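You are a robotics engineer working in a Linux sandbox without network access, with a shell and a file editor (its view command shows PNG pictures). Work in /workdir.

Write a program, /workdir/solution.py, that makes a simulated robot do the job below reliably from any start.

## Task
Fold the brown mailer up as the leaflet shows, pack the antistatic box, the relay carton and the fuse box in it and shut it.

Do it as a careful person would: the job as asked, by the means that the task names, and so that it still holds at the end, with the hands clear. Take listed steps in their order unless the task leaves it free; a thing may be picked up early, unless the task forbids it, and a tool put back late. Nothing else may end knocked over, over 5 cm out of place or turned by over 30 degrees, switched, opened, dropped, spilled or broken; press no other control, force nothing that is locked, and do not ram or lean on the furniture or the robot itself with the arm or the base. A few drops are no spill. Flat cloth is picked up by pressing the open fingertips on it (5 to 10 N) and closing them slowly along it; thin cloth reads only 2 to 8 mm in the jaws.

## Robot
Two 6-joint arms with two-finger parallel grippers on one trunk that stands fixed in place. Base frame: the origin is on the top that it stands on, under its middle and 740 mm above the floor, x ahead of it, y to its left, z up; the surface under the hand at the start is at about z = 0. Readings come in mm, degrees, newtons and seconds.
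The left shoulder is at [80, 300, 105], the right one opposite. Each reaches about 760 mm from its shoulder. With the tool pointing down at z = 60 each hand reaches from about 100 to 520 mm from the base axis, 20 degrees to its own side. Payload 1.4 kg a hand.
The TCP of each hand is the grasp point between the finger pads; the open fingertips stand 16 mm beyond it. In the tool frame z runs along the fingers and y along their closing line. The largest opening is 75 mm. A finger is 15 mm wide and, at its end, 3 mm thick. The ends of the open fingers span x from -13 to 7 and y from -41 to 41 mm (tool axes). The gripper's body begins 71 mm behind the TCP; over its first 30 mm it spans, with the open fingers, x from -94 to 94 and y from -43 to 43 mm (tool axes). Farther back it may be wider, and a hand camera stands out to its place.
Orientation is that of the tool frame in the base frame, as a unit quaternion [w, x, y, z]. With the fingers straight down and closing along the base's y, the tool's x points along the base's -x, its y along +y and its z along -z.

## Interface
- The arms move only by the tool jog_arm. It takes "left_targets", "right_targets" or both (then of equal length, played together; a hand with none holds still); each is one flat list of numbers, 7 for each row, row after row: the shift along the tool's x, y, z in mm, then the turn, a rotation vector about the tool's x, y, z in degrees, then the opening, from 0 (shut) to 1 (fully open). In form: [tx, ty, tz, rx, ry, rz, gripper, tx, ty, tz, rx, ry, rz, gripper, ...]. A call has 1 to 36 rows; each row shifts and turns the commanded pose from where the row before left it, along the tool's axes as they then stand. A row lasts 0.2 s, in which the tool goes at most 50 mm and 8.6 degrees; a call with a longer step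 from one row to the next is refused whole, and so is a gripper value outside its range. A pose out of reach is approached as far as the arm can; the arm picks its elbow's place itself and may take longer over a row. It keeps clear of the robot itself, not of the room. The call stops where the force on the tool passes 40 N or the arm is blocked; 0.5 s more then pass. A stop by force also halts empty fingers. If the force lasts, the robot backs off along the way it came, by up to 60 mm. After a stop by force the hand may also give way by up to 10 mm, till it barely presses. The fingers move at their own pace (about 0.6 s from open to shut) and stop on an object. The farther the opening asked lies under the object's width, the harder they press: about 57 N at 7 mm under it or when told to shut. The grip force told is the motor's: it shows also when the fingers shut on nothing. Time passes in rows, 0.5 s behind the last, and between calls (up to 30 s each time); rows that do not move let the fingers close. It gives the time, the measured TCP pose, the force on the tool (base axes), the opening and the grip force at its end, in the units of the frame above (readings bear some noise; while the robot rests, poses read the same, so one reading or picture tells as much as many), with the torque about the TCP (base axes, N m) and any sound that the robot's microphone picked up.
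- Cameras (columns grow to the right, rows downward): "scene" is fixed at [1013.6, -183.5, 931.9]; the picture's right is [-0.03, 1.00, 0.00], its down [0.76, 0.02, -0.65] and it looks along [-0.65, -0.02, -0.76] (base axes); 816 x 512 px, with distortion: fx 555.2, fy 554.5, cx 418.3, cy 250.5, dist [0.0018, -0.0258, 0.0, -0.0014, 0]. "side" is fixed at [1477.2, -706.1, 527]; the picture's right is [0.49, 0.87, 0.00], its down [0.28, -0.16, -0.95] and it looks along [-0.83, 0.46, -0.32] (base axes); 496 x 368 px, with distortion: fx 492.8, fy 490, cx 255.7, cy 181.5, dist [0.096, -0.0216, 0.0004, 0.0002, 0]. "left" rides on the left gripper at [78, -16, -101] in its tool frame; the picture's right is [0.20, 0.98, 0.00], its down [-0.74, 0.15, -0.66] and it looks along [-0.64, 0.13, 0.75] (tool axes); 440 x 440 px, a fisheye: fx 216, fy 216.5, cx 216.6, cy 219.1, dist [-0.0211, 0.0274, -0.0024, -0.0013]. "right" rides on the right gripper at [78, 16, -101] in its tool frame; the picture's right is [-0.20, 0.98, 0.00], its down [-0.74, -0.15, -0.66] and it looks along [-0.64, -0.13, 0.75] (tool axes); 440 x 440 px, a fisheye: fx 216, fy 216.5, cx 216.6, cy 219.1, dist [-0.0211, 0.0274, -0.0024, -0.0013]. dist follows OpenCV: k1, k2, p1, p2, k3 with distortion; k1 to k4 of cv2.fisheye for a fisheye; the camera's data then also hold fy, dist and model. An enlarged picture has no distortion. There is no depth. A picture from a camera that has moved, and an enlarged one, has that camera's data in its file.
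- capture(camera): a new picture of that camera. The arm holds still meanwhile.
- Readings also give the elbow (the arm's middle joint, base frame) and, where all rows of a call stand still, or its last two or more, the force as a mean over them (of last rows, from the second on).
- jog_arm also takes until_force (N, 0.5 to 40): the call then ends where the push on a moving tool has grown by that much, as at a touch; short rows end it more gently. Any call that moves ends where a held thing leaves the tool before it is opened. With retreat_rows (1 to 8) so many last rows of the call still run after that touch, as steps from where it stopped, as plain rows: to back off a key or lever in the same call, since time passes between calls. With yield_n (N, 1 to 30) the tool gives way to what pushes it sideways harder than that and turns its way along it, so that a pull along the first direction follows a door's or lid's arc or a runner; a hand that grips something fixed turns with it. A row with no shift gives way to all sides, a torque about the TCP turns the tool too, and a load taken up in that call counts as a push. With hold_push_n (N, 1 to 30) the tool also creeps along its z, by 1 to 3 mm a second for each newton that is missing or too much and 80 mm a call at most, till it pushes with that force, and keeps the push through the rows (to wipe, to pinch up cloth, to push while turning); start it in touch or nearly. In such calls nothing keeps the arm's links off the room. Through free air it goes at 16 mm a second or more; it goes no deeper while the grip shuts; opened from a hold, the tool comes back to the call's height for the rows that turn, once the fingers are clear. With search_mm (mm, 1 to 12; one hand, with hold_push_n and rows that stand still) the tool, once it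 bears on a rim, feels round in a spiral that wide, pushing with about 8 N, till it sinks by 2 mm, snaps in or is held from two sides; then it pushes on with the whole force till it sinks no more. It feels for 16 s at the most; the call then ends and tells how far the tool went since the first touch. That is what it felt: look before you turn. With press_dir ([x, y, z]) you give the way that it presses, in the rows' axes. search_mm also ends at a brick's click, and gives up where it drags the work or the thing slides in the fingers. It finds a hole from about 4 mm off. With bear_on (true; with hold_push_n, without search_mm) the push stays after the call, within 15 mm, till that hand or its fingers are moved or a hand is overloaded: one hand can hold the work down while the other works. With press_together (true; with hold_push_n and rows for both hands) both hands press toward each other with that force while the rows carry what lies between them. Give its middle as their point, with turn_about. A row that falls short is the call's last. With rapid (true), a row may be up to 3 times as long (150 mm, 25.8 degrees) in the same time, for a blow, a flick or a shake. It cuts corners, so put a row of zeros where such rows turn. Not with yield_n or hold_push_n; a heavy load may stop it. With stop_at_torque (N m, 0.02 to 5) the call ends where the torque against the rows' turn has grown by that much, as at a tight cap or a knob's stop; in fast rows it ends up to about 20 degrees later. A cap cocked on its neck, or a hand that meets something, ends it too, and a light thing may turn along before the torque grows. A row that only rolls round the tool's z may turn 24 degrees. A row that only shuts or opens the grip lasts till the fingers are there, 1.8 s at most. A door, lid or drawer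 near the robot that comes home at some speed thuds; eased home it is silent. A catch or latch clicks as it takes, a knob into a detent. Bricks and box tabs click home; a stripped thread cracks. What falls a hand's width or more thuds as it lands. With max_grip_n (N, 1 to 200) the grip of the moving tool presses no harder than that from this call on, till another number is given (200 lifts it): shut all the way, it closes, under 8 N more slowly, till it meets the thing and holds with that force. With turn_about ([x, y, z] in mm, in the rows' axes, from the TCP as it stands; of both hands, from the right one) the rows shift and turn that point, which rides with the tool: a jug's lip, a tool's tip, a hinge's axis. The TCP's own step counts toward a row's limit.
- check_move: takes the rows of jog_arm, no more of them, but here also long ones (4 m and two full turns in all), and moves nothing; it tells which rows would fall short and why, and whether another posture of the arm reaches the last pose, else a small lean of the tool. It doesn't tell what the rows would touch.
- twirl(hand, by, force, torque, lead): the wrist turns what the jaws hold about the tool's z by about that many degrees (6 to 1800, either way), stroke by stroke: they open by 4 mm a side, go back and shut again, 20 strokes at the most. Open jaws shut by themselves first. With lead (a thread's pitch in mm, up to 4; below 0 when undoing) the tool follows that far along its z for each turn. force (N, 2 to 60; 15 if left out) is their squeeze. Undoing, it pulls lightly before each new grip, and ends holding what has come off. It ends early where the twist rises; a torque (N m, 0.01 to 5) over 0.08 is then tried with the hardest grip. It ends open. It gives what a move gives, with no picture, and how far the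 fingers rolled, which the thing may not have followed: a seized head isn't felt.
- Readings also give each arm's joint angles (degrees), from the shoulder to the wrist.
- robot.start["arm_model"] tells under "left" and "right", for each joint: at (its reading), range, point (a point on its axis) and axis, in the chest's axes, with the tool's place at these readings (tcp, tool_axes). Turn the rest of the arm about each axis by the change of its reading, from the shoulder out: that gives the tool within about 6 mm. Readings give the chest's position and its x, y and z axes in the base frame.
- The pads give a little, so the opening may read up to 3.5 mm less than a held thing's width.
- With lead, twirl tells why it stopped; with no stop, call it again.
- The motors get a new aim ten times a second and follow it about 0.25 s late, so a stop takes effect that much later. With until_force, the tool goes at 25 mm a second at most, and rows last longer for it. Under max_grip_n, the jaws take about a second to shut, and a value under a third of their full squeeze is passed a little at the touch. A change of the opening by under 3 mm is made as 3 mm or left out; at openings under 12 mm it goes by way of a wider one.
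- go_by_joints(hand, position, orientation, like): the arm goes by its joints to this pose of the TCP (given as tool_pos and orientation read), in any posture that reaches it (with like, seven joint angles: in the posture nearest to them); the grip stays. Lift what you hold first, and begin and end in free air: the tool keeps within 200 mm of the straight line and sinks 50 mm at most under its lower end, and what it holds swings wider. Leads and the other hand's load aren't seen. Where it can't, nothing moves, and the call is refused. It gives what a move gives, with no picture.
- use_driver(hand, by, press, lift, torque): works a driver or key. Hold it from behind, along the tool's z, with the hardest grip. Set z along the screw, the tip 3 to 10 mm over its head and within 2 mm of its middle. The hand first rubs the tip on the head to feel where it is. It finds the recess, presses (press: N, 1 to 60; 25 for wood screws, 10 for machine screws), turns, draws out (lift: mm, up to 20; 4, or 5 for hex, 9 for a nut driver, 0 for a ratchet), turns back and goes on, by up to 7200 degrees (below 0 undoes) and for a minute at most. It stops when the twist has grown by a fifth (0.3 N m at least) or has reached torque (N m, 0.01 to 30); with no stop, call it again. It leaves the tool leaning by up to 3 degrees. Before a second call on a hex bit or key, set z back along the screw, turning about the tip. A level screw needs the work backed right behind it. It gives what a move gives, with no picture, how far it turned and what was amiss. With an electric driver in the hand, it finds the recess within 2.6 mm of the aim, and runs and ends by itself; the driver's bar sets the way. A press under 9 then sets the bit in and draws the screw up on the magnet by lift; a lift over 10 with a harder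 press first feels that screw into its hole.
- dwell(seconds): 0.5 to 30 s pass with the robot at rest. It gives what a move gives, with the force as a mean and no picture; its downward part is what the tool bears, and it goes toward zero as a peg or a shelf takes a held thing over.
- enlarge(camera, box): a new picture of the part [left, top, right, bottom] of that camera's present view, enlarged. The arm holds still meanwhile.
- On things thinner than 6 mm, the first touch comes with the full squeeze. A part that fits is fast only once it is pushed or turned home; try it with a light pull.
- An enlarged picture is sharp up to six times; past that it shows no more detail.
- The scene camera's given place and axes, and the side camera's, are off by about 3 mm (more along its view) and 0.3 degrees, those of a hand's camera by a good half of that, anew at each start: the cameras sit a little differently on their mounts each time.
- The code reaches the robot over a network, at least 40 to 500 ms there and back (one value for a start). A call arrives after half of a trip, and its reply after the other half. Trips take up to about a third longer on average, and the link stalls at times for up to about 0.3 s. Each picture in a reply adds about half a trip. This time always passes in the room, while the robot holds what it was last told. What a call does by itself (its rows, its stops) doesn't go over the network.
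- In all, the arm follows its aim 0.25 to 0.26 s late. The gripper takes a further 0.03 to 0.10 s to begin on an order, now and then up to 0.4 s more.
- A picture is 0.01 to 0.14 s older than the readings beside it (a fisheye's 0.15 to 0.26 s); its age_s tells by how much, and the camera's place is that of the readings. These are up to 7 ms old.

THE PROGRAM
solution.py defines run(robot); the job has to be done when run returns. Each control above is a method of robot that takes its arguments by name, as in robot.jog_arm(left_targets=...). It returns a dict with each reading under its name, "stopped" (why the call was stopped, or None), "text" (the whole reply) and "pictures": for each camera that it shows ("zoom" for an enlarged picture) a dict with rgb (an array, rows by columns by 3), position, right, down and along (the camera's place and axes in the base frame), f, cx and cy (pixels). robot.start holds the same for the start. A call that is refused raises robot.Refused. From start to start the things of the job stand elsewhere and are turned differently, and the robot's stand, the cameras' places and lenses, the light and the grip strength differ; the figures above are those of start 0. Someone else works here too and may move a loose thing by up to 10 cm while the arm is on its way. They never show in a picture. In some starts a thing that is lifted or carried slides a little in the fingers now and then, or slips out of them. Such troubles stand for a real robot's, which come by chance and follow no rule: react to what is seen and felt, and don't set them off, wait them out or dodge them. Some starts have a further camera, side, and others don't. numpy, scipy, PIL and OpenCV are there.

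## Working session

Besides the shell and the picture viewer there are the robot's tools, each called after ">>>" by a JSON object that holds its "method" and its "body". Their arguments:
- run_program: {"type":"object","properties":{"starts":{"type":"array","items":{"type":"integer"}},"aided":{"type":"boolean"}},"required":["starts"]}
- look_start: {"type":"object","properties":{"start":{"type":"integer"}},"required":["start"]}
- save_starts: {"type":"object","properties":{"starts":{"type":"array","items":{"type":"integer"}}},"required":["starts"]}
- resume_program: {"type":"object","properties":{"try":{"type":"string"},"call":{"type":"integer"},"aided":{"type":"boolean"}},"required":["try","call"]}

Start 0 reads:
t: 0.0
left_tool_pos: [397.5, 296.1, 112.7]
left_orientation: [-0.009, 0.0, 1.0, -0.004]
left_wrist_force: [1.1, 0.7, 0.1]
left_torque: [0.01, 0.01, -0.02]
left_opening: 75.1
left_finger_force: 0.1
left_joint angles: [0.4, 25.5, 0.0, 76.3, 79.2, 89.6, 0.4]
left_elbow: [193.9, 299.0, 343.1]
right_tool_pos: [398.1, -296.6, 119.6]
right_orientation: [-0.017, 0.0, 1.0, 0.004]
right_wrist_force: [-0.7, -0.8, 0.8]
right_torque: [-0.04, -0.03, -0.02]
right_opening: 75.1
right_finger_force: 0.1
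right_joint angles: [0.3, 26.7, 0.0, 73.2, 82.1, 89.6, 0.3]
right_elbow: [199.1, -298.9, 340.9]
chest position: [-0.1, 0.1, 105.1]
chest axes: [[1.0, 0.0, 0.0], [0.0, 1.0, 0.0], [0.0, 0.0, 1.0]]
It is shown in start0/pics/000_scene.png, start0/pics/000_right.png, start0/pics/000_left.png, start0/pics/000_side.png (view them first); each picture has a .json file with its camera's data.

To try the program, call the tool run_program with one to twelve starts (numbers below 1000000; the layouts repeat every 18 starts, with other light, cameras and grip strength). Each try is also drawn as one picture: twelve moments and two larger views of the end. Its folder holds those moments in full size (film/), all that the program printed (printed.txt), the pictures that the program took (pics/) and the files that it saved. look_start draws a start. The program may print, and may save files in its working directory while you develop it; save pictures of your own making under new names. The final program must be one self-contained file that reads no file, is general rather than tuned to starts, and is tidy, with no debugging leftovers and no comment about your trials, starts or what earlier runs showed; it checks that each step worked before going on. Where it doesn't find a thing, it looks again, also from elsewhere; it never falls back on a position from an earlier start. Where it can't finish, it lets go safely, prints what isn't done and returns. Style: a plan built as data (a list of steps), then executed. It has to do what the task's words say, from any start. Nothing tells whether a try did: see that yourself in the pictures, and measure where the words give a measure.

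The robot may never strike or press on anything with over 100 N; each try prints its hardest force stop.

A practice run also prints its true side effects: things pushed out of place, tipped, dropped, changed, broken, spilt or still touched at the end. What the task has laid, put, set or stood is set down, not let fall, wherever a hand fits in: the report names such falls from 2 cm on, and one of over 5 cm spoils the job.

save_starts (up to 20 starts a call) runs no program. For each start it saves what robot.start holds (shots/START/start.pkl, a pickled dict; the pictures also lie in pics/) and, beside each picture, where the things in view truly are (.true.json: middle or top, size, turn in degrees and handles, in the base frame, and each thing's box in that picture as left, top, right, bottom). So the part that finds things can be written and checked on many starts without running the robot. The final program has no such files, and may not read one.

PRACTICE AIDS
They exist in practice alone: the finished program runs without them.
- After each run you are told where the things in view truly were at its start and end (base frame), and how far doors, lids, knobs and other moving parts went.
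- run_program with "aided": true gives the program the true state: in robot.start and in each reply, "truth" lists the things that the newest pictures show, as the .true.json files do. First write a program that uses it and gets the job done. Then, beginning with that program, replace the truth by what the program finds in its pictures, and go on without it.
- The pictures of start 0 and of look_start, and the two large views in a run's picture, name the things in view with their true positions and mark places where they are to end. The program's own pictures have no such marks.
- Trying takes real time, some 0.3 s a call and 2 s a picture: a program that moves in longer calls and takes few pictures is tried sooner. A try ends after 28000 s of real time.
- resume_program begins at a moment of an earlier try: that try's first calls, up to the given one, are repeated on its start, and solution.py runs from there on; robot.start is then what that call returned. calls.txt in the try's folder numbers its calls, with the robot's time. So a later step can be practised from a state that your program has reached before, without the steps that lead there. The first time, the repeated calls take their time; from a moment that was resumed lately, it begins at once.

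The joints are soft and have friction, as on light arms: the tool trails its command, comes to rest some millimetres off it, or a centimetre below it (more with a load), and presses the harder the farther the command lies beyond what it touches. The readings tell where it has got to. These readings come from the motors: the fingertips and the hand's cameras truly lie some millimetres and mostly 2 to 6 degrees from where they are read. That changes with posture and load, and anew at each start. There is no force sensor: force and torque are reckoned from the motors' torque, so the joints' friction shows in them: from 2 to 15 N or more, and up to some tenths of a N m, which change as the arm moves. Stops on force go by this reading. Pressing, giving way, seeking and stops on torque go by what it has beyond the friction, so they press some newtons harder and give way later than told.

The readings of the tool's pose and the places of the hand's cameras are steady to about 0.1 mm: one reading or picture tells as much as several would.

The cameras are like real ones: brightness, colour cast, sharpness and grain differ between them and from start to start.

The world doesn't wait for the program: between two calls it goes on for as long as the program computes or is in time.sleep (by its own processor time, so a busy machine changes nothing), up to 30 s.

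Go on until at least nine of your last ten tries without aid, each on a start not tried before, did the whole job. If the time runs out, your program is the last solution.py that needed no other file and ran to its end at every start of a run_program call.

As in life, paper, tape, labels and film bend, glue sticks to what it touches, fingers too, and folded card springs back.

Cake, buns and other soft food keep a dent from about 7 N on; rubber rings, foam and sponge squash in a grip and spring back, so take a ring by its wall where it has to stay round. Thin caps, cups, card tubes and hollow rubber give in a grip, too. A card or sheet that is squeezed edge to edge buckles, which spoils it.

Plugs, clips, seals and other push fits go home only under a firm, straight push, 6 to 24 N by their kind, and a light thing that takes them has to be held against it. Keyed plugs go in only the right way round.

```bash
cd /workdir; ls -laR . | head -50; cat start0/pics/*.json; nproc; free -g; python3 -c "import cv2, numpy, scipy; print(cv2.__version__, numpy.__version__, scipy.__version__)"
```

```text
.:
total 16
drwxr-xr-x  4 agent agent 4096 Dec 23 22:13 .
drwxr-xr-x 22 root  root  4096 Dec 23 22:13 ..
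drwxr-xr-x  2 agent agent 4096 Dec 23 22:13 pics
drwxr-xr-x  3 agent agent 4096 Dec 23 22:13 start0

./pics:
total 8
drwxr-xr-x 2 agent agent 4096 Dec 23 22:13 .
drwxr-xr-x 4 agent agent 4096 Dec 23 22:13 ..

./start0:
total 12
drwxr-xr-x 3 agent agent 4096 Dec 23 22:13 .
drwxr-xr-x 4 agent agent 4096 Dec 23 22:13 ..
drwxr-xr-x 2 agent agent 4096 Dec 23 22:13 pics

./start0/pics:
total 1628
drwxr-xr-x 2 agent agent   4096 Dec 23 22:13 .
drwxr-xr-x 3 agent agent   4096 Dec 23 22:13 ..
-rw-r--r-- 1 agent agent    273 Jan  1  1970 000_left.json
-rw-r--r-- 1 agent agent 303989 Jan  1  1970 000_left.png
-rw-r--r-- 1 agent agent    274 Jan  1  1970 000_right.json
-rw-r--r-- 1 agent agent 326223 Jan  1  1970 000_right.png
-rw-r--r-- 1 agent agent    272 Jan  1  1970 000_scene.json
-rw-r--r-- 1 agent agent 722121 Jan  1  1970 000_scene.png
-rw-r--r-- 1 agent agent    273 Jan  1  1970 000_side.json
-rw-r--r-- 1 agent agent 281131 Jan  1  1970 000_side.png
{"position": [321.7, 280.4, 215.6], "right": [-0.2034, 0.9791, -0.0045], "down": [0.7503, 0.1589, 0.6417], "along": [0.629, 0.1271, -0.7669], "f": 216.0, "cx": 216.6, "cy": 219.1, "fy": 216.5, "dist": [-0.0211, 0.0274, -0.0024, -0.0013], "model": "fisheye", "age_s": 0.196}{"position": [324.1, -281.9, 223.6], "right": [0.2022, 0.9794, -0.0025], "down": [0.7608, -0.1556, 0.63], "along": [0.6166, -0.1294, -0.7765], "f": 216.0, "cx": 216.6, "cy": 219.1, "fy": 216.5, "dist": [-0.0211, 0.0274, -0.0024, -0.0013], "model": "fisheye", "age_s": 0.222}{"position": [1013.6, -183.5, 931.9], "right": [-0.0293, 0.9996, 0.0], "down": [0.7559, 0.0222, -0.6543], "along": [-0.654, -0.0192, -0.7562], "f": 555.2, "cx": 418.3, "cy": 250.5, "fy": 554.5, "dist": [0.0018, -0.0258, 0.0, -0.0014, 0], "model": "radial", "age_s": 0.069}{"position": [1477.2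, -706.1, 527.0], "right": [0.4855, 0.8742, 0.0], "down": [0.2838, -0.1576, -0.9458], "along": [-0.8269, 0.4592, -0.3246], "f": 492.8, "cx": 255.7, "cy": 181.5, "fy": 490.0, "dist": [0.096, -0.0216, 0.0004, 0.0002, 0], "model": "radial", "age_s": 0.093}2
               total        used        free      shared  buff/cache   available
Mem:               3           0           3           0           0           3
Swap:              0           0           0
4.12.0 2.3.5 1.16.1
```

View /workdir/start0/pics/000_scene.png

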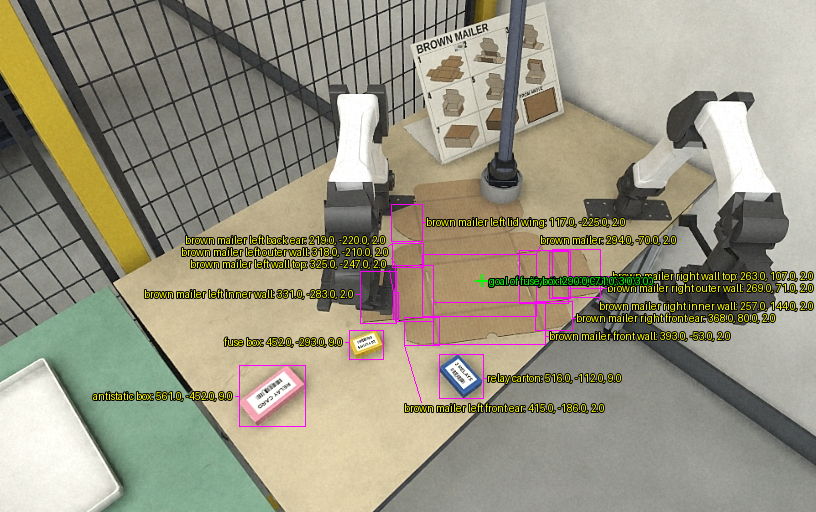

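View /workdir/start0/pics/000_right.png

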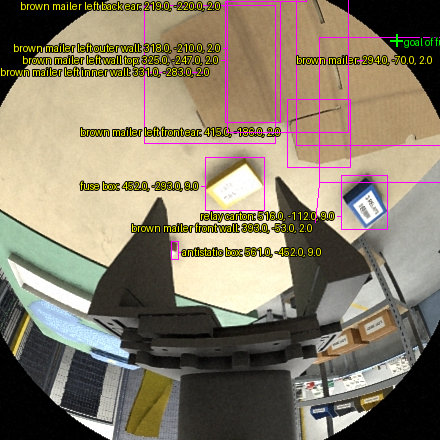

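View /workdir/start0/pics/000_left.png

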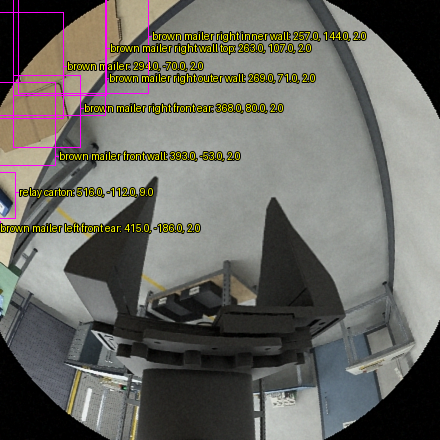

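View /workdir/start0/pics/000_side.png

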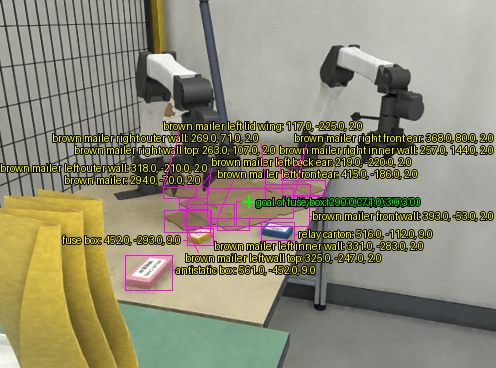

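>>> {"method": "save_starts", "body": {"starts": [0,1,2,3,4,5,6,7,8,9,10,11,12,13,14,15,16,17]}}

```text
shots/0: start.pkl, pics/000_scene.true.json, pics/000_right.true.json, pics/000_left.true.json, pics/000_side.true.json
shots/1: start.pkl, pics/000_scene.true.json, pics/000_right.true.json, pics/000_left.true.json, pics/000_side.true.json
shots/2: start.pkl, pics/000_scene.true.json, pics/000_right.true.json, pics/000_left.true.json, pics/000_side.true.json
shots/3: start.pkl, pics/000_scene.true.json, pics/000_right.true.json, pics/000_left.true.json, pics/000_side.true.json
shots/4: start.pkl, pics/000_scene.true.json, pics/000_right.true.json, pics/000_left.true.json, pics/000_side.true.json
shots/5: start.pkl, pics/000_scene.true.json, pics/000_right.true.json, pics/000_left.true.json, pics/000_side.true.json
shots/6: start.pkl, pics/000_scene.true.json, pics/000_right.true.json, pics/000_left.true.json, pics/000_side.true.json
shots/7: start.pkl, pics/000_scene.true.json, pics/000_right.true.json, pics/000_left.true.json, pics/000_side.true.json
shots/8: start.pkl, pics/000_scene.true.json, pics/000_right.true.json, pics/000_left.true.json, pics/000_side.true.json
shots/9: start.pkl, pics/000_scene.true.json, pics/000_right.true.json, pics/000_left.true.json, pics/000_side.true.json
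shots/10: start.pkl, pics/000_scene.true.json, pics/000_right.true.json, pics/000_left.true.json, pics/000_side.true.json
shots/11: start.pkl, pics/000_scene.true.json, pics/000_right.true.json, pics/000_left.true.json, pics/000_side.true.json
shots/12: start.pkl, pics/000_scene.true.json, pics/000_right.true.json, pics/000_left.true.json, pics/000_side.true.json
shots/13: start.pkl, pics/000_scene.true.json, pics/000_right.true.json, pics/000_left.true.json, pics/000_side.true.json
shots/14: start.pkl, pics/000_scene.true.json, pics/000_right.true.json, pics/000_left.true.json, pics/000_side.true.json
shots/15: start.pkl, pics/000_scene.true.json, pics/000_right.true.json, pics/000_left.true.json, pics/000_side.true.json
shots/16: start.pkl, pics/000_scene.true.json, pics/000_right.true.json, pics/000_left.true.json, pics/000_side.true.json
shots/17: start.pkl, pics/000_scene.true.json, pics/000_right.true.json, pics/000_left.true.json, pics/000_side.true.json
```

```bash
cd /workdir; ls shots/0 shots/0/pics; cat shots/0/pics/000_scene.true.json; echo; python3 -c "
import pickle
d=pickle.load(open('shots/0/start.pkl','rb'))
for k,v in d.items():
    if k=='pictures':
        for c,p in v.items(): print(c,{a:(b if a!='rgb' else b.shape) for a,b in p.items()})
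    else: print(k,':',v)
"
```

```text
shots/0:
pics
start.pkl

shots/0/pics:
000_left.json
000_left.png
000_left.true.json
000_right.json
000_right.png
000_right.true.json
000_scene.json
000_scene.png
000_scene.true.json
000_side.json
000_side.png
000_side.true.json
{"time_s": 0.0, "things": [{"name": "brown mailer", "centre": [294.0, -70.0, 2.0], "size": [216.0, 133.0, 3.0], "yaw": 100.0, "tilt": 0, "foot_top_z": [0.0, 3.0], "box": [422, 254, 536, 316]}, {"name": "antistatic box", "centre": [561.0, -452.0, 9.0], "size": [105.0, 54.0, 18.0], "yaw": -44.0, "tilt": 0, "foot_top_z": [0.0, 18.0], "box": [239, 365, 305, 426]}, {"name": "brown mailer inside", "top": [290.0, -71.0, 3.0], "size": [172.0, 106.0], "yaw": 100.0}, {"name": "relay carton", "centre": [516.0, -112.0, 9.0], "size": [70.0, 45.0, 18.0], "yaw": 39.0, "tilt": 0, "foot_top_z": [0.0, 18.0], "box": [439, 354, 483, 398]}, {"name": "fuse box", "centre": [452.0, -293.0, 9.0], "size": [56.0, 36.0, 17.0], "yaw": -65.0, "tilt": 0, "foot_top_z": [0.0, 17.0], "box": [349, 330, 383, 359]}, {"name": "brown mailer left inner wall", "centre": [331.0, -283.0, 2.0], "handles": [[335.0, -309.0, 2.0]], "moves": "turns", "axis": [-0.99, -0.17, 0.0], "pivot": [325.0, -250.0, 2.0], "now": 0.0, "shut_open": [90.0, 0.0], "box": [360, 271, 396, 323]}, {"name": "brown mailer left wall top", "centre": [325.0, -247.0, 2.0], "moves": "turns", "axis": [-0.99, -0.17, 0.0], "pivot": [324.0, -244.0, 2.0], "now": 0.0, "shut_open": [90.0, 0.0], "box": [393, 292, 398, 319]}, {"name": "brown mailer left front ear", "centre": [415.0, -186.0, 2.0], "handles": [[415.0, -211.0, 2.0]], "moves": "turns", "axis": [-0.99, -0.17, 0.0], "pivot": [411.0, -156.0, 2.0], "now": -0.0, "shut_open": [90.0, 0.0], "box": [404, 317, 439, 345]}, {"name": "brown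 mailer left outer wall", "centre": [318.0, -210.0, 2.0], "moves": "turns", "axis": [-0.99, -0.17, 0.0], "pivot": [312.0, -177.0, 2.0], "now": 0.0, "shut_open": [90.0, 0.0], "box": [395, 265, 433, 321]}, {"name": "brown mailer left back ear", "centre": [219.0, -220.0, 2.0], "handles": [[227.0, -243.0, 2.0]], "moves": "turns", "axis": [-0.99, -0.17, 0.0], "pivot": [212.0, -191.0, 2.0], "now": 0.0, "shut_open": [90.0, 0.0], "box": [392, 243, 423, 267]}, {"name": "brown mailer right inner wall", "centre": [257.0, 144.0, 2.0], "handles": [[252.0, 169.0, 2.0]], "moves": "turns", "axis": [0.99, 0.17, 0.0], "pivot": [262.0, 111.0, 2.0], "now": 0.0, "shut_open": [90.0, 0.0], "box": [552, 249, 600, 297]}, {"name": "brown mailer right front ear", "centre": [368.0, 80.0, 2.0], "handles": [[360.0, 103.0, 2.0]], "moves": "turns", "axis": [0.99, 0.17, 0.0], "pivot": [375.0, 51.0, 2.0], "now": -0.0, "shut_open": [90.0, 0.0], "box": [535, 301, 572, 330]}, {"name": "brown mailer right wall top", "centre": [263.0, 107.0, 2.0], "moves": "turns", "axis": [0.99, 0.17, 0.0], "pivot": [264.0, 104.0, 2.0], "now": 0.0, "shut_open": [90.0, 0.0], "box": [549, 251, 570, 298]}, {"name": "brown mailer front wall", "centre": [393.0, -53.0, 2.0], "moves": "turns", "axis": [0.17, -0.99, 0.0], "pivot": [359.0, -58.0, 2.0], "now": 0.0, "shut_open": [90.0, 0.0], "box": [433, 302, 545, 344]}, {"name": "brown mailer right outer wall", "centre": [269.0, 71.0, 2.0], "moves": "turns", "axis": [0.99, 0.17, 0.0], "pivot": [275.0, 37.0, 2.0], "now": 0.0, "shut_open": [90.0, 0.0], "box": [519, 250, 568, 303]}, {"name": "brown mailer left lid wing", "centre": [117.0, -225.0, 2.0], "handles": [[108.0, -252.0, 2.0]], "moves": "turns", "axis": [-0.99, -0.17, 0.0], "pivot": [115.0, -199.0, 2.0], "now": 0.0, "shut_open":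 [90.0, 0.0], "box": [391, 204, 422, 241]}]}
stopped : None
text : t: 0.0
left_tool_pos: [397.5, 296.1, 112.7]
left_orientation: [-0.009, 0.0, 1.0, -0.004]
left_wrist_force: [1.1, 0.7, 0.1]
left_torque: [0.01, 0.01, -0.02]
left_opening: 75.1
left_finger_force: 0.1
left_joint angles: [0.4, 25.5, 0.0, 76.3, 79.2, 89.6, 0.4]
left_elbow: [193.9, 299.0, 343.1]
right_tool_pos: [398.1, -296.6, 119.6]
right_orientation: [-0.017, 0.0, 1.0, 0.004]
right_wrist_force: [-0.7, -0.8, 0.8]
right_torque: [-0.04, -0.03, -0.02]
right_opening: 75.1
right_finger_force: 0.1
right_joint angles: [0.3, 26.7, 0.0, 73.2, 82.1, 89.6, 0.3]
right_elbow: [199.1, -298.9, 340.9]
chest position: [-0.1, 0.1, 105.1]
chest axes: [[1.0, 0.0, 0.0], [0.0, 1.0, 0.0], [0.0, 0.0, 1.0]]
t : 0.0
left_tool_pos : [397.5, 296.1, 112.7]
left_orientation : [-0.009, 0.0, 1.0, -0.004]
left_wrist_force : [1.1, 0.7, 0.1]
left_torque : [0.01, 0.01, -0.02]
left_opening : 75.1
left_finger_force : 0.1
left_joint angles : [0.4, 25.5, 0.0, 76.3, 79.2, 89.6, 0.4]
left_elbow : [193.9, 299.0, 343.1]
right_tool_pos : [398.1, -296.6, 119.6]
right_orientation : [-0.017, 0.0, 1.0, 0.004]
right_wrist_force : [-0.7, -0.8, 0.8]
right_torque : [-0.04, -0.03, -0.02]
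right_opening : 75.1
right_finger_force : 0.1
right_joint angles : [0.3, 26.7, 0.0, 73.2, 82.1, 89.6, 0.3]
right_elbow : [199.1, -298.9, 340.9]
chest position : [-0.1, 0.1, 105.1]
chest axes : [[1.0, 0.0, 0.0], [0.0, 1.0, 0.0], [0.0, 0.0, 1.0]]
scene {'position': array([1013.6, -183.5,  931.9]), 'right': array([-0.0293,  0.9996,  0.    ]), 'down': array([ 0.7559,  0.0222, -0.6543]), 'along': array([-0.654 , -0.0192, -0.7562]), 'f': 555.2, 'cx': 418.3, 'cy': 250.5, 'fy': 554.5, 'dist': array([ 0.0018, -0.0258,  0.    , -0.0014,  0.    ]), 'model': 'radial', 'age_s': 0.069, 'rgb': (512, 816, 3)}
right {'position': array([ 324.1, -281.9,  223.6]), 'right': array([ 0.2022,  0.9794, -0.0025]), 'down': array([ 0.7608, -0.1556,  0.63  ]), 'along': array([ 0.6166, -0.1294, -0.7765]), 'f': 216.0, 'cx': 216.6, 'cy': 219.1, 'fy': 216.5, 'dist': array([-0.0211,  0.0274, -0.0024, -0.0013]), 'model': 'fisheye', 'age_s': 0.222, 'rgb': (440, 440, 3)}
left {'position': array([321.7, 280.4, 215.6]), 'right': array([-0.2034,  0.9791, -0.0045]), 'down': array([0.7503, 0.1589, 0.6417]), 'along': array([ 0.629 ,  0.1271, -0.7669]), 'f': 216.0, 'cx': 216.6, 'cy': 219.1, 'fy': 216.5, 'dist': array([-0.0211,  0.0274, -0.0024, -0.0013]), 'model': 'fisheye', 'age_s': 0.196, 'rgb': (440, 440, 3)}
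side {'position': array([1477.2, -706.1,  527. ]), 'right': array([0.4855, 0.8742, 0.    ]), 'down': array([ 0.2838, -0.1576, -0.9458]), 'along': array([-0.8269,  0.4592, -0.3246]), 'f': 492.8, 'cx': 255.7, 'cy': 181.5, 'fy': 490.0, 'dist': array([ 0.096 , -0.0216,  0.0004,  0.0002,  0.    ]), 'model': 'radial', 'age_s': 0.093, 'rgb': (368, 496, 3)}
arm_model : {'left': {'at': [0.43, 25.51, 0.0, 76.26, 79.24, 89.6, 0.44], 'range': [[-148.0, 173.0], [-88.0, 118.0], [0.0, 0.0], [2.0, 175.0], [-88.0, 88.0], [2.0, 178.0], [-118.0, 118.0]], 'point': [[60.0, 300.0, -40.9], [80.0, 299.8, 0.0], [80.0, 299.8, 0.0], [193.7, 299.0, 238.3], [445.8, 297.1, 247.1], [484.0, 296.8, 172.4], [443.9, 296.9, 137.8]], 'axis': [[0.0, 0.0, -1.0], [0.0076, 1.0, 0.0], [0.0, 0.0, 0.0], [0.0076, 1.0, 0.0], [0.0076, 1.0, 0.0], [0.9998, -0.0076, -0.0175], [0.0176, 0.0069, 0.9998]], 'slides': [False, False, False, False, False, False, False], 'tcp': [397.6, 295.9, 7.6], 'tool_axes': [[-0.9998, -0.0002, 0.0176], [-0.0003, 1.0, -0.0069], [-0.0176, -0.0069, -0.9998]]}, 'right': {'at': [0.34, 26.68, 0.0, 73.15, 82.09, 89.63, 0.31], 'range': [[-148.0, 173.0], [-88.0, 118.0], [0.0, 0.0], [2.0, 175.0], [-88.0, 88.0], [2.0, 178.0], [-118.0, 118.0]], 'point': [[60.0, -300.0, -40.9], [80.0, -299.9, 0.0], [80.0, -299.9, 0.0], [198.5, -299.2, 235.9], [450.2, -297.7, 253.2], [487.2, -297.5, 177.9], [446.5, -297.5, 144.0]], 'axis': [[0.0, 0.0, 1.0], [-0.0059, 1.0, 0.0], [0.0, 0.0, 0.0], [-0.0059, 1.0, 0.0], [-0.0059, 1.0, 0.0], [-0.9994, -0.0059, 0.0336], [-0.0336, 0.0062, -0.9994]], 'slides': [False, False, False, False, False, False, False], 'tcp': [398.1, -296.7, 14.5], 'tool_axes': [[-0.9994, -0.0004, 0.0336], [-0.0002, 1.0, 0.0062], [-0.0336, 0.0062, -0.9994]]}}
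```

```bash
cd /workdir; mkdir -p dev out; cat > dev/montage.py <<'E'
import sys, cv2, numpy as np
def montage(ims, cols, out, w=None, labels=None):
    L=[]
    for i,im in enumerate(ims):
        if isinstance(im,str): im=cv2.imread(im)
        if w: im=cv2.resize(im,(w,int(im.shape[0]*w/im.shape[1])),interpolation=cv2.INTER_AREA if w<im.shape[1] else cv2.INTER_CUBIC)
        im=im.copy()
        if labels: cv2.putText(im,str(labels[i]),(4,18),0,0.6,(0,0,0),4); cv2.putText(im,str(labels[i]),(4,18),0,0.6,(0,255,255),1)
        L.append(im)
    H=max(i.shape[0] for i in L); W=max(i.shape[1] for i in L)
    rows=(len(L)+cols-1)//cols
    M=np.zeros((rows*H,cols*W,3),np.uint8)
    for i,im in enumerate(L): M[i//cols*H:i//cols*H+im.shape[0], i%cols*W:i%cols*W+im.shape[1]]=im
    cv2.imwrite(out,M)
E
python3 -c "
import sys; sys.path.insert(0,'dev')
from montage import *
montage([f'shots/{i}/pics/000_scene.png' for i in range(9)],3,'out/m1.png',w=640,labels=range(9))
montage([f'shots/{i}/pics/000_scene.png' for i in range(9,18)],3,'out/m2.png',w=640,labels=range(9,18))
import json
for i in range(18):
    d=json.load(open(f'shots/{i}/pics/000_scene.true.json'))
    c=json.load(open(f'shots/{i}/pics/000_scene.json'))
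    print(i,c['position'],c['f'])
    for t in d['things']:
        if 'size' in t: print('   ',t['name'],t.get('centre',t.get('top')),t['size'],t['yaw'])
"
```

```text
0 [1013.6, -183.5, 931.9] 555.2
    brown mailer [294.0, -70.0, 2.0] [216.0, 133.0, 3.0] 100.0
    antistatic box [561.0, -452.0, 9.0] [105.0, 54.0, 18.0] -44.0
    brown mailer inside [290.0, -71.0, 3.0] [172.0, 106.0] 100.0
    relay carton [516.0, -112.0, 9.0] [70.0, 45.0, 18.0] 39.0
    fuse box [452.0, -293.0, 9.0] [56.0, 36.0, 17.0] -65.0
1 [692.8, -451.3, 891.4] 566.7
    brown mailer [274.0, 231.0, 2.0] [216.0, 133.0, 3.0] 112.0
    antistatic box [121.0, -80.0, 9.0] [105.0, 54.0, 18.0] -18.0
    brown mailer inside [270.0, 230.0, 3.0] [172.0, 106.0] 112.0
    relay carton [329.0, -202.0, 9.0] [70.0, 45.0, 18.0] 40.0
    fuse box [414.0, -94.0, 9.0] [56.0, 36.0, 17.0] 42.0
2 [659.5, -288.4, 1028.2] 444.4
    brown mailer [307.0, 226.0, 2.0] [216.0, 133.0, 3.0] 90.0
    antistatic box [378.0, -204.0, 9.0] [105.0, 54.0, 18.0] 66.0
    brown mailer inside [303.0, 226.0, 3.0] [172.0, 106.0] 90.0
    relay carton [251.0, -230.0, 9.0] [70.0, 45.0, 18.0] -166.0
    fuse box [319.0, -94.0, 9.0] [56.0, 36.0, 17.0] -144.0
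3 [994.5, -697.0, 1596.9] 702.1
    brown mailer [266.0, 218.0, 2.0] [216.0, 133.0, 3.0] 19.0
    antistatic box [388.0, -221.0, 9.0] [105.0, 54.0, 18.0] 47.0
    brown mailer inside [264.0, 222.0, 3.0] [172.0, 106.0] 19.0
    relay carton [248.0, -111.0, 9.0] [70.0, 45.0, 18.0] -56.0
    fuse box [347.0, -53.0, 9.0] [56.0, 36.0, 17.0] -115.0
4 [1448.4, -275.6, 1492.4] 702.1
    brown mailer [147.0, 81.0, 2.0] [216.0, 133.0, 3.0] 132.0
    antistatic box [575.0, -264.0, 9.0] [105.0, 54.0, 18.0] 94.0
    brown mailer inside [144.0, 79.0, 3.0] [172.0, 106.0] 132.0
    relay carton [347.0, -322.0, 9.0] [70.0, 45.0, 18.0] 53.0
    fuse box [495.0, -134.0, 9.0] [56.0, 36.0, 17.0] -19.0
5 [1454.6, -107.8, 1432.7] 702.1
    brown mailer [239.0, -148.0, 2.0] [216.0, 133.0, 3.0] 167.0
    antistatic box [491.0, -236.0, 11.0] [105.0, 54.0, 18.0] -125.0
    brown mailer inside [238.0, -152.0, 3.0] [172.0, 106.0] 167.0
    relay carton [601.0, -319.0, 9.0] [70.0, 45.0, 18.0] 104.0
    fuse box [456.0, -353.0, 9.0] [56.0, 36.0, 17.0] -32.0
6 [849.2, -410.8, 1239.4] 702.1
    brown mailer [278.0, 157.0, 2.0] [216.0, 133.0, 3.0] 114.0
    antistatic box [199.0, -180.0, 9.0] [105.0, 54.0, 18.0] -79.0
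    brown mailer inside [274.0, 156.0, 3.0] [172.0, 106.0] 114.0
    relay carton [355.0, -259.0, 9.0] [70.0, 45.0, 18.0] 39.0
    fuse box [290.0, -140.0, 9.0] [56.0, 36.0, 17.0] 115.0
7 [770.3, -661.4, 1193.3] 612.5
    brown mailer [257.0, 270.0, 2.0] [216.0, 133.0, 3.0] 100.0
    antistatic box [412.0, -245.0, 9.0] [105.0, 54.0, 18.0] -63.0
    brown mailer inside [253.0, 269.0, 3.0] [172.0, 106.0] 100.0
    relay carton [153.0, 25.0, 9.0] [70.0, 45.0, 18.0] 96.0
    fuse box [302.0, -254.0, 9.0] [56.0, 36.0, 17.0] 50.0
8 [830.4, -144.9, 1018.8] 440.6
    brown mailer [223.0, 63.0, 2.0] [216.0, 133.0, 3.0] 151.0
    antistatic box [576.0, -244.0, 9.0] [105.0, 54.0, 18.0] 97.0
    brown mailer inside [221.0, 60.0, 3.0] [172.0, 106.0] 151.0
    relay carton [347.0, -275.0, 9.0] [70.0, 45.0, 18.0] 178.0
    fuse box [465.0, -422.0, 9.0] [56.0, 36.0, 17.0] 119.0
9 [1246.7, -55.4, 719.9] 665.8
    brown mailer [282.0, 44.0, 2.0] [216.0, 133.0, 3.0] 131.0
    antistatic box [542.0, -207.0, 9.0] [105.0, 54.0, 18.0] -95.0
    brown mailer inside [279.0, 42.0, 3.0] [172.0, 106.0] 131.0
    relay carton [662.0, -416.0, 9.0] [70.0, 45.0, 18.0] 52.0
    fuse box [406.0, -393.0, 9.0] [56.0, 36.0, 17.0] 75.0
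10 [1358.9, -232.4, 1065.0] 702.1
    brown mailer [416.0, 293.0, 2.0] [216.0, 133.0, 3.0] 112.0
    antistatic box [242.0, -125.0, 9.0] [105.0, 54.0, 18.0] -152.0
    brown mailer inside [412.0, 292.0, 3.0] [172.0, 106.0] 112.0
    relay carton [389.0, -13.0, 9.0] [70.0, 45.0, 18.0] 56.0
    fuse box [422.0, -124.0, 9.0] [56.0, 36.0, 17.0] -157.0
11 [1340.9, -222.1, 941.2] 702.1
    brown mailer [226.0, 36.0, 2.0] [216.0, 133.0, 3.0] 128.0
    antistatic box [261.0, -257.0, 9.0] [105.0, 54.0, 18.0] -96.0
    brown mailer inside [223.0, 33.0, 3.0] [172.0, 106.0] 128.0
    relay carton [509.0, -117.0, 9.0] [70.0, 45.0, 18.0] -80.0
    fuse box [600.0, -184.0, 9.0] [56.0, 36.0, 17.0] -46.0
12 [658.1, -442.9, 876.1] 482.6
    brown mailer [252.0, 260.0, 2.0] [216.0, 133.0, 3.0] 111.0
    antistatic box [365.0, -238.0, 9.0] [105.0, 54.0, 18.0] 41.0
    brown mailer inside [249.0, 258.0, 3.0] [172.0, 106.0] 111.0
    relay carton [203.0, -43.0, 9.0] [70.0, 45.0, 18.0] -28.0
    fuse box [346.0, -79.0, 9.0] [56.0, 36.0, 17.0] 20.0
13 [846.9, -148.8, 948.1] 505.4
    brown mailer [255.0, 81.0, 2.0] [216.0, 133.0, 3.0] 139.0
    antistatic box [314.0, -328.0, 9.0] [105.0, 54.0, 18.0] -46.0
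    brown mailer inside [253.0, 78.0, 3.0] [172.0, 106.0] 139.0
    relay carton [568.0, -166.0, 9.0] [70.0, 45.0, 18.0] -147.0
    fuse box [408.0, -397.0, 9.0] [56.0, 36.0, 17.0] -17.0
14 [348.9, -523.3, 866.2] 503.7
    brown mailer [244.0, 217.0, 2.0] [216.0, 133.0, 3.0] 101.0
    antistatic box [307.0, -188.0, 9.0] [105.0, 54.0, 18.0] 122.0
    brown mailer inside [240.0, 216.0, 3.0] [172.0, 106.0] 101.0
    relay carton [394.0, -3.0, 9.0] [70.0, 45.0, 18.0] -66.0
    fuse box [135.0, -90.0, 9.0] [56.0, 36.0, 17.0] 77.0
15 [995.7, -959.6, 1326.8] 702.1
    brown mailer [282.0, 257.0, 2.0] [216.0, 133.0, 3.0] 82.0
    antistatic box [331.0, -174.0, 9.0] [105.0, 54.0, 18.0] 116.0
    brown mailer inside [278.0, 257.0, 3.0] [172.0, 106.0] 82.0
    relay carton [134.0, -42.0, 9.0] [70.0, 45.0, 18.0] -96.0
    fuse box [219.0, -155.0, 9.0] [56.0, 36.0, 17.0] 1.0
16 [1035.1, -684.0, 1590.7] 702.1
    brown mailer [326.0, 269.0, 2.0] [216.0, 133.0, 3.0] 71.0
    antistatic box [86.0, 96.0, 9.0] [105.0, 54.0, 18.0] 172.0
    brown mailer inside [322.0, 270.0, 3.0] [172.0, 106.0] 71.0
    relay carton [379.0, -155.0, 9.0] [70.0, 45.0, 18.0] 18.0
    fuse box [441.0, -42.0, 9.0] [56.0, 36.0, 17.0] 98.0
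17 [894.2, -459.9, 726.1] 577.6
    brown mailer [305.0, 212.0, 2.0] [216.0, 133.0, 3.0] 83.0
    antistatic box [364.0, -275.0, 9.0] [105.0, 54.0, 18.0] -27.0
    brown mailer inside [301.0, 212.0, 3.0] [172.0, 106.0] 83.0
    relay carton [409.0, -85.0, 9.0] [70.0, 45.0, 18.0] -151.0
    fuse box [131.0, -38.0, 9.0] [56.0, 36.0, 17.0] 134.0
```

View /workdir/out/m1.png

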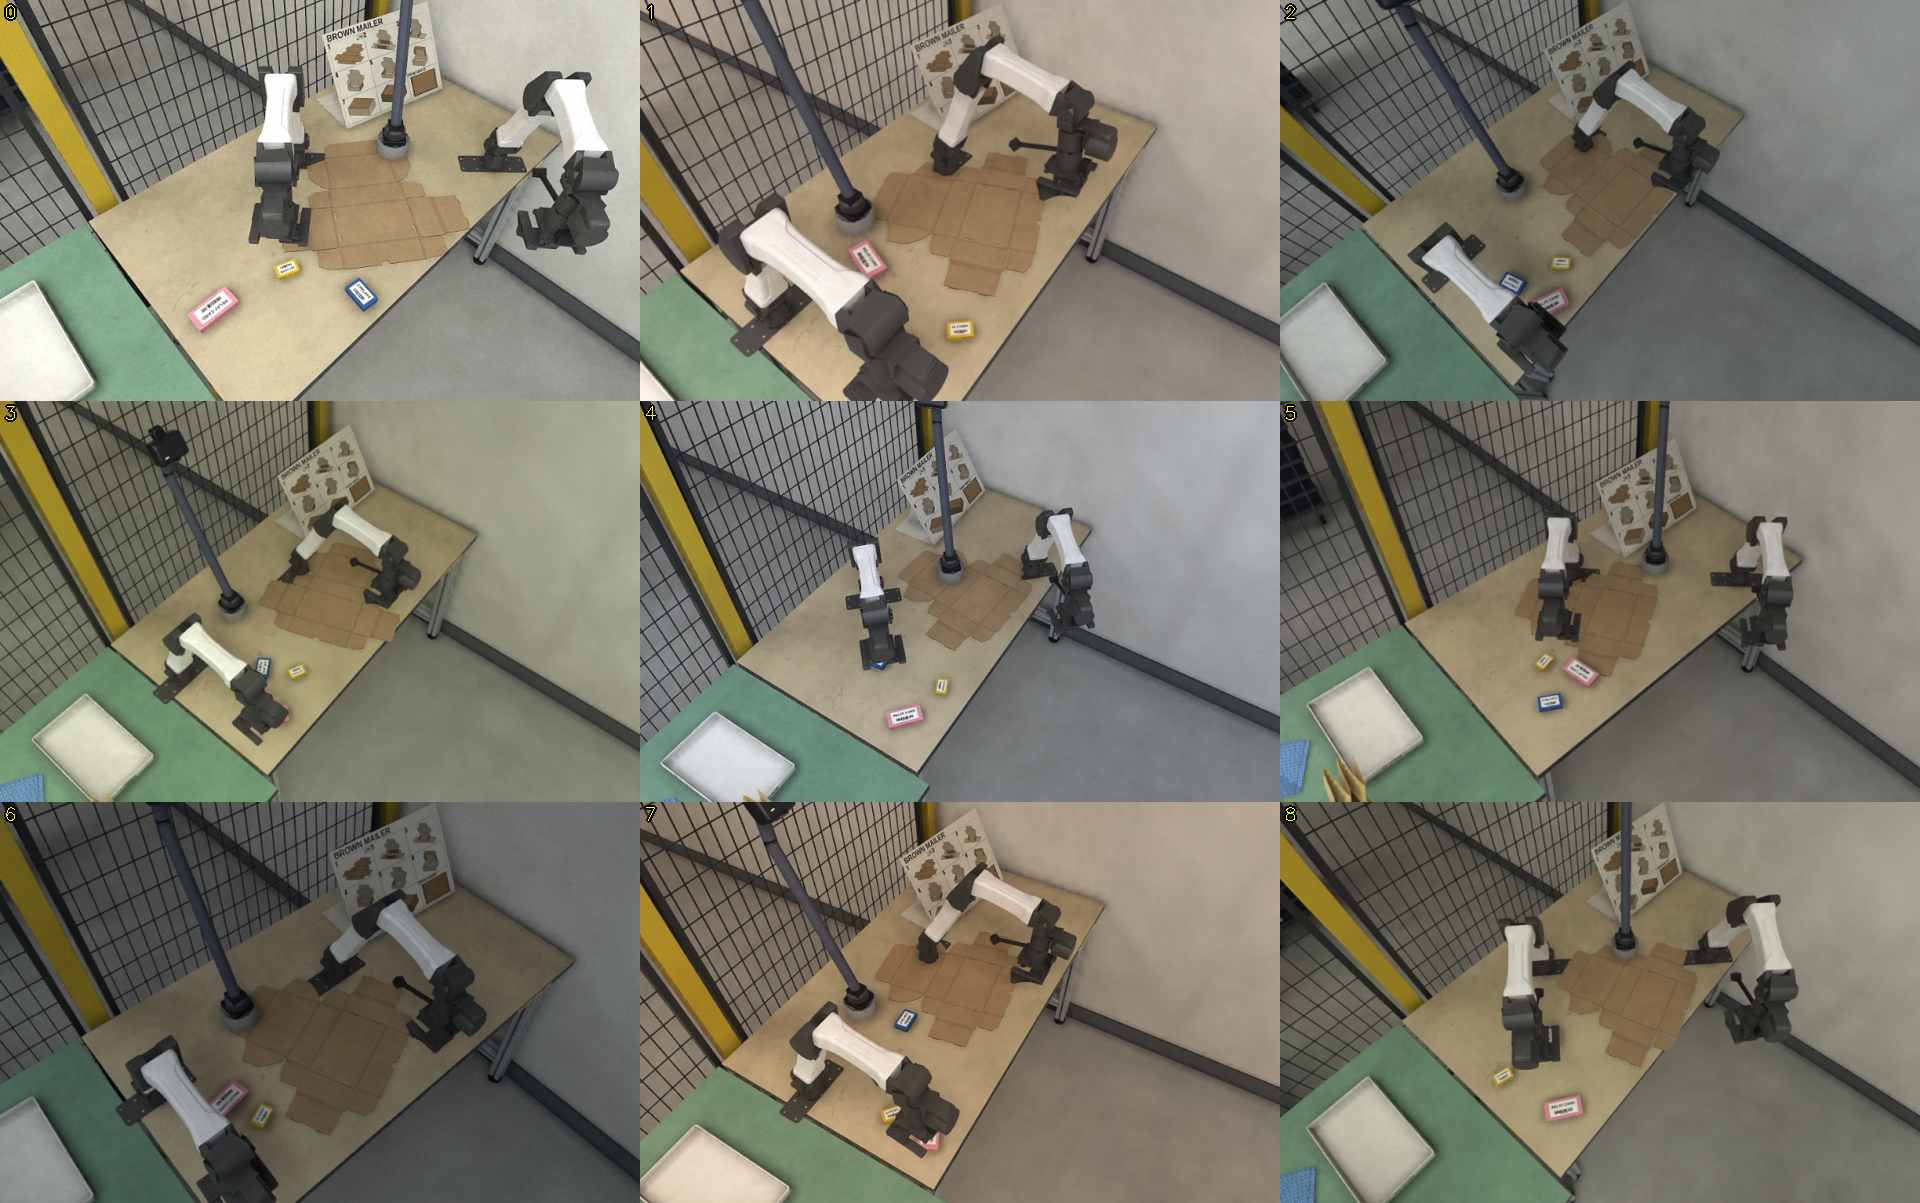

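View /workdir/out/m2.png

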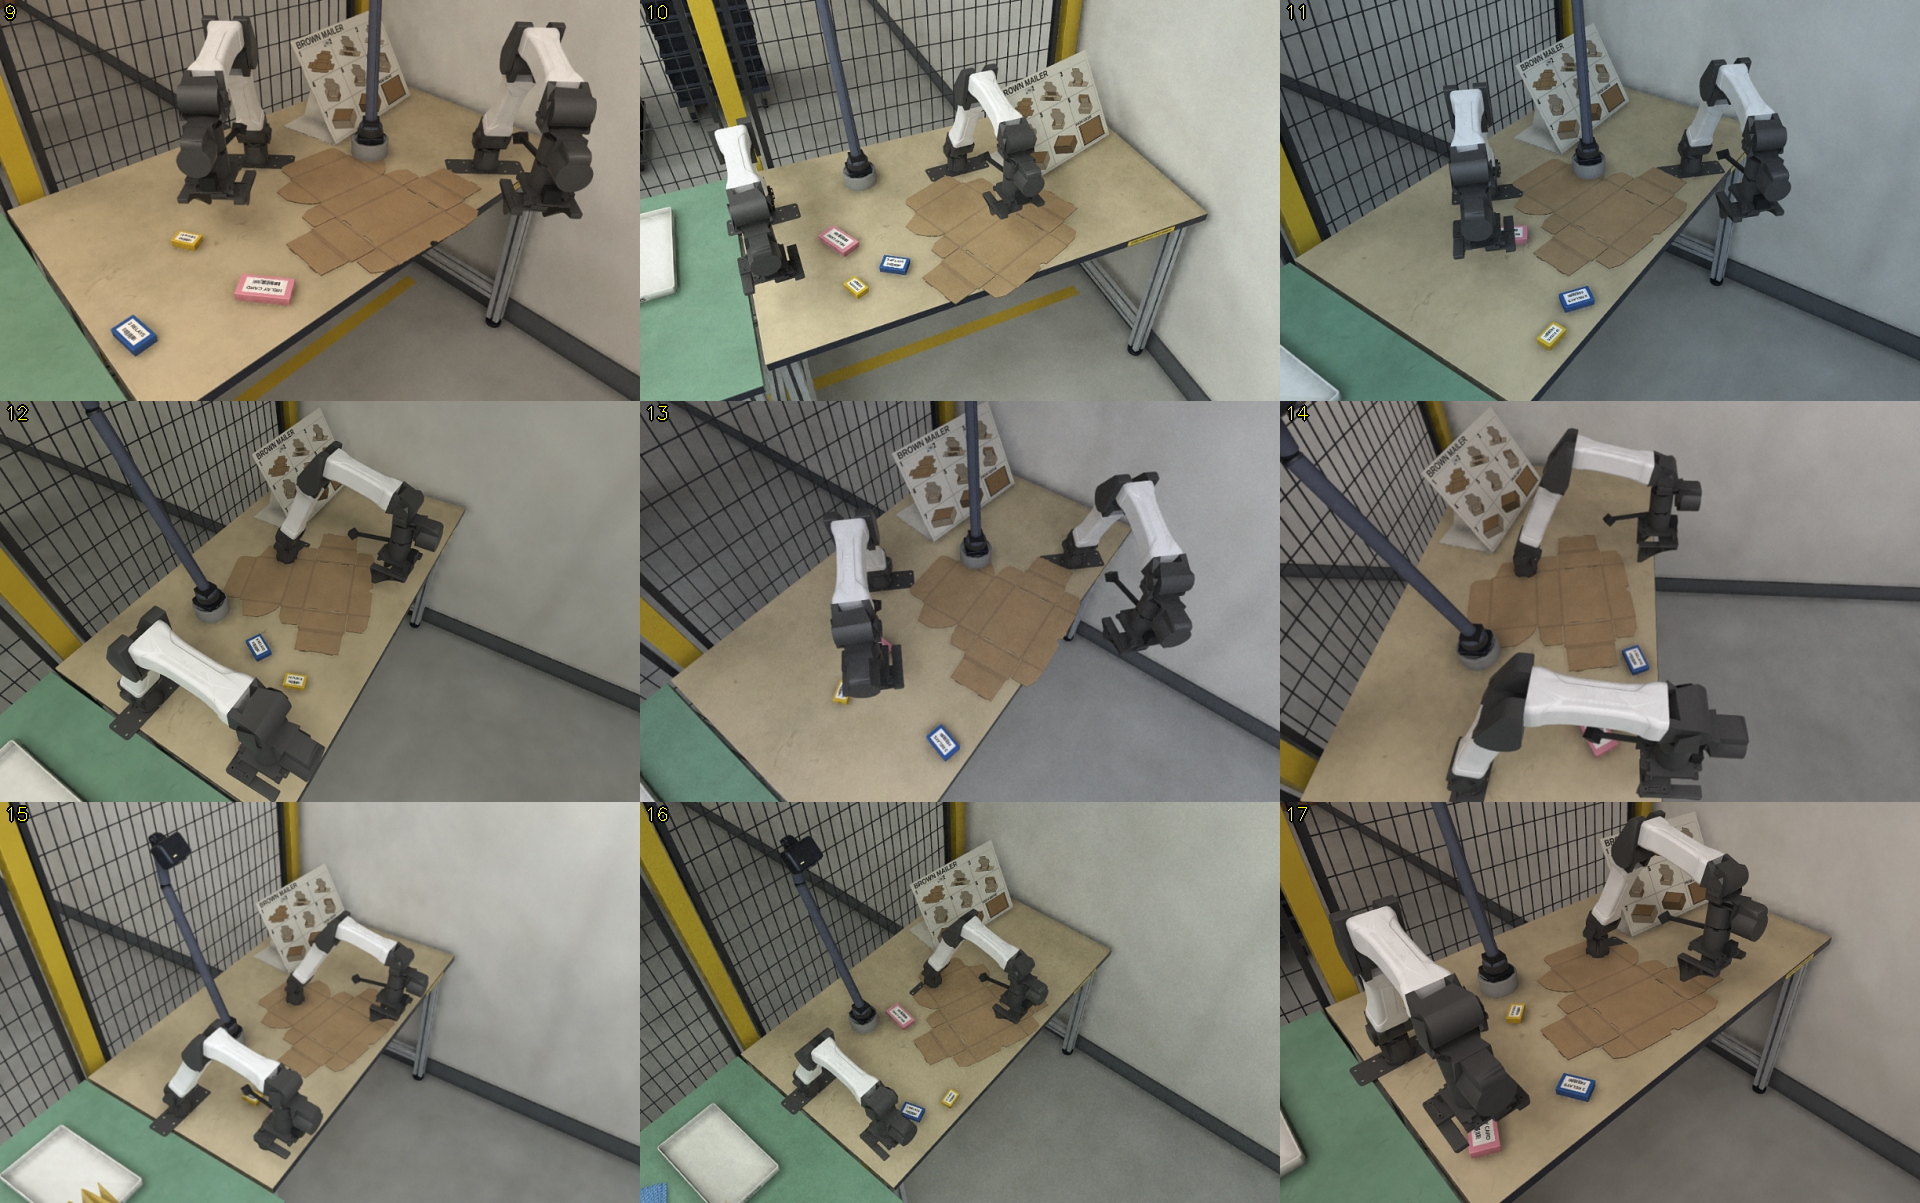

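```bash
cd /workdir; cat > solution.py <<'E'
def run(robot):
    r = robot.enlarge(camera="scene", box=[405, 0, 575, 170])
    print(r["text"]); print({k:(v if k!='rgb' else v.shape) for k,v in r["pictures"]["zoom"].items()})
    r = robot.enlarge(camera="scene", box=[410, 20, 500, 110])
    r = robot.enlarge(camera="scene", box=[470, 0, 560, 90])
    r = robot.enlarge(camera="scene", box=[425, 75, 515, 165])
    r = robot.enlarge(camera="scene", box=[480, 55, 570, 145])
    r = robot.enlarge(camera="scene", box=[350, 160, 610, 360])
    r = robot.enlarge(camera="scene", box=[490, 230, 610, 350])
    print(r["text"]); print({k:(v if k!='rgb' else v.shape) for k,v in r["pictures"]["zoom"].items()})
E
```

```text
(no output)
```

>>> {"method": "run_program", "body": {"starts": [0]}}

```text
start 0: the program ran to its end; ended at 1 s after 7 calls; force stops 0; side effects: none; picture: runs/002_start0/film.png
truly, at the start (base frame, mm): brown mailer middle [294.0, -70.0, 2.0], turned 100.0 degrees; antistatic box middle [561.0, -452.0, 9.0], turned -44.0 degrees; brown mailer inside top [290.0, -71.0, 3.0], turned 100.0 degrees; relay carton middle [516.0, -112.0, 9.0], turned 39.0 degrees; fuse box middle [452.0, -293.0, 9.0], turned -65.0 degrees; brown mailer left inner wall middle [331.0, -283.0, 2.0], turned to 0.0 degrees (shut 90.0, open 0.0); brown mailer left wall top middle [325.0, -247.0, 2.0], turned to 0.0 degrees (shut 90.0, open 0.0); brown mailer left front ear middle [415.0, -186.0, 2.0], turned to -0.0 degrees (shut 90.0, open 0.0); brown mailer left outer wall middle [318.0, -210.0, 2.0], turned to 0.0 degrees (shut 90.0, open 0.0); brown mailer left back ear middle [219.0, -220.0, 2.0], turned to 0.0 degrees (shut 90.0, open 0.0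); brown mailer right inner wall middle [257.0, 144.0, 2.0], turned to 0.0 degrees (shut 90.0, open 0.0); brown mailer right front ear middle [368.0, 80.0, 2.0], turned to -0.0 degrees (shut 90.0, open 0.0); brown mailer right wall top middle [263.0, 107.0, 2.0], turned to 0.0 degrees (shut 90.0, open 0.0); brown mailer front wall middle [393.0, -53.0, 2.0], turned to 0.0 degrees (shut 90.0, open 0.0); brown mailer right outer wall middle [269.0, 71.0, 2.0], turned to 0.0 degrees (shut 90.0, open 0.0); brown mailer left lid wing middle [117.0, -225.0, 2.0], turned to 0.0 degrees (shut 90.0, open 0.0)
truly, at the end (base frame, mm): brown mailer middle [294.0, -70.0, 2.0], turned 100.0 degrees; antistatic box middle [561.0, -452.0, 9.0], turned -44.0 degrees; brown mailer inside top [290.0, -71.0, 3.0], turned 100.0 degrees; relay carton middle [516.0, -112.0, 9.0], turned 39.0 degrees; fuse box middle [452.0, -293.0, 9.0], turned -65.0 degrees; brown mailer left inner wall middle [331.0, -283.0, 2.0], turned to 0.0 degrees (shut 90.0, open 0.0); brown mailer left wall top middle [325.0, -247.0, 2.0], turned to 0.0 degrees (shut 90.0, open 0.0); brown mailer left front ear middle [415.0, -186.0, 2.0], turned to -0.0 degrees (shut 90.0, open 0.0); brown mailer left outer wall middle [318.0, -210.0, 2.0], turned to 0.0 degrees (shut 90.0, open 0.0); brown mailer left back ear middle [219.0, -220.0, 2.0], turned to 0.0 degrees (shut 90.0, open 0.0); brown mailer right inner wall middle [257.0, 144.0, 2.0], turned to 0.0 degrees (shut 90.0, open 0.0); brown mailer right front ear middle [368.0, 80.0, 2.0], turned to -0.0 degrees (shut 90.0, open 0.0); brown mailer right wall top middle [263.0, 107.0, 2.0], turned to 0.0 degrees (shut 90.0, open 0.0); brown mailer front wall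 middle [393.0, -53.0, 2.0], turned to 0.0 degrees (shut 90.0, open 0.0); brown mailer right outer wall middle [269.0, 71.0, 2.0], turned to 0.0 degrees (shut 90.0, open 0.0); brown mailer left lid wing middle [117.0, -225.0, 2.0], turned to 0.0 degrees (shut 90.0, open 0.0)
truly, parts that move: brown mailer left inner wall turns from 90 (shut) to 0 (open) degrees: 0 at the start, 0 to 0 on the way, 0 at the end; brown mailer left wall top turns from 90 (shut) to 0 (open) degrees: 0 at the start, 0 to 0 on the way, 0 at the end; brown mailer left front ear turns from 90 (shut) to 0 (open) degrees: -0 at the start, -0 to -0 on the way, -0 at the end; brown mailer left outer wall turns from 90 (shut) to 0 (open) degrees: 0 at the start, 0 to 0 on the way, 0 at the end; brown mailer left back ear turns from 90 (shut) to 0 (open) degrees: 0 at the start, 0 to 0 on the way, 0 at the end; brown mailer right inner wall turns from 90 (shut) to 0 (open) degrees: 0 at the start, 0 to 0 on the way, 0 at the end; brown mailer right front ear turns from 90 (shut) to 0 (open) degrees: -0 at the start, -0 to -0 on the way, -0 at the end; brown mailer right wall top turns from 90 (shut) to 0 (open) degrees: 0 at the start, 0 to 0 on the way, 0 at the end
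2.99 times; it has an f, cx and cy of its own
{'position': array([1013.6, -183.5,  931.9]), 'right': array([-0.0293,  0.9996,  0.    ]), 'down': array([ 0.7559,  0.0222, -0.6543]), 'along': array([-0.654 , -0.0192, -0.7562]), 'f': 1658.1, 'cx': 192.8, 'cy': 750.6, 'age_s': 0.092, 'rgb': (510, 816, 3)}
4.24 times; it has an f, cx and cy of its own
{'position': array([1013.6, -183.5,  931.9]), 'right': array([-0.0293,  0.9996,  0.    ]), 'down': array([ 0.7559,  0.0222, -0.6543]), 'along': array([-0.654 , -0.0192, -0.7562]), 'f': 2354.1, 'cx': -151.3, 'cy': 87.0, 'age_s': 0.058, 'rgb': (510, 816, 3)}
```

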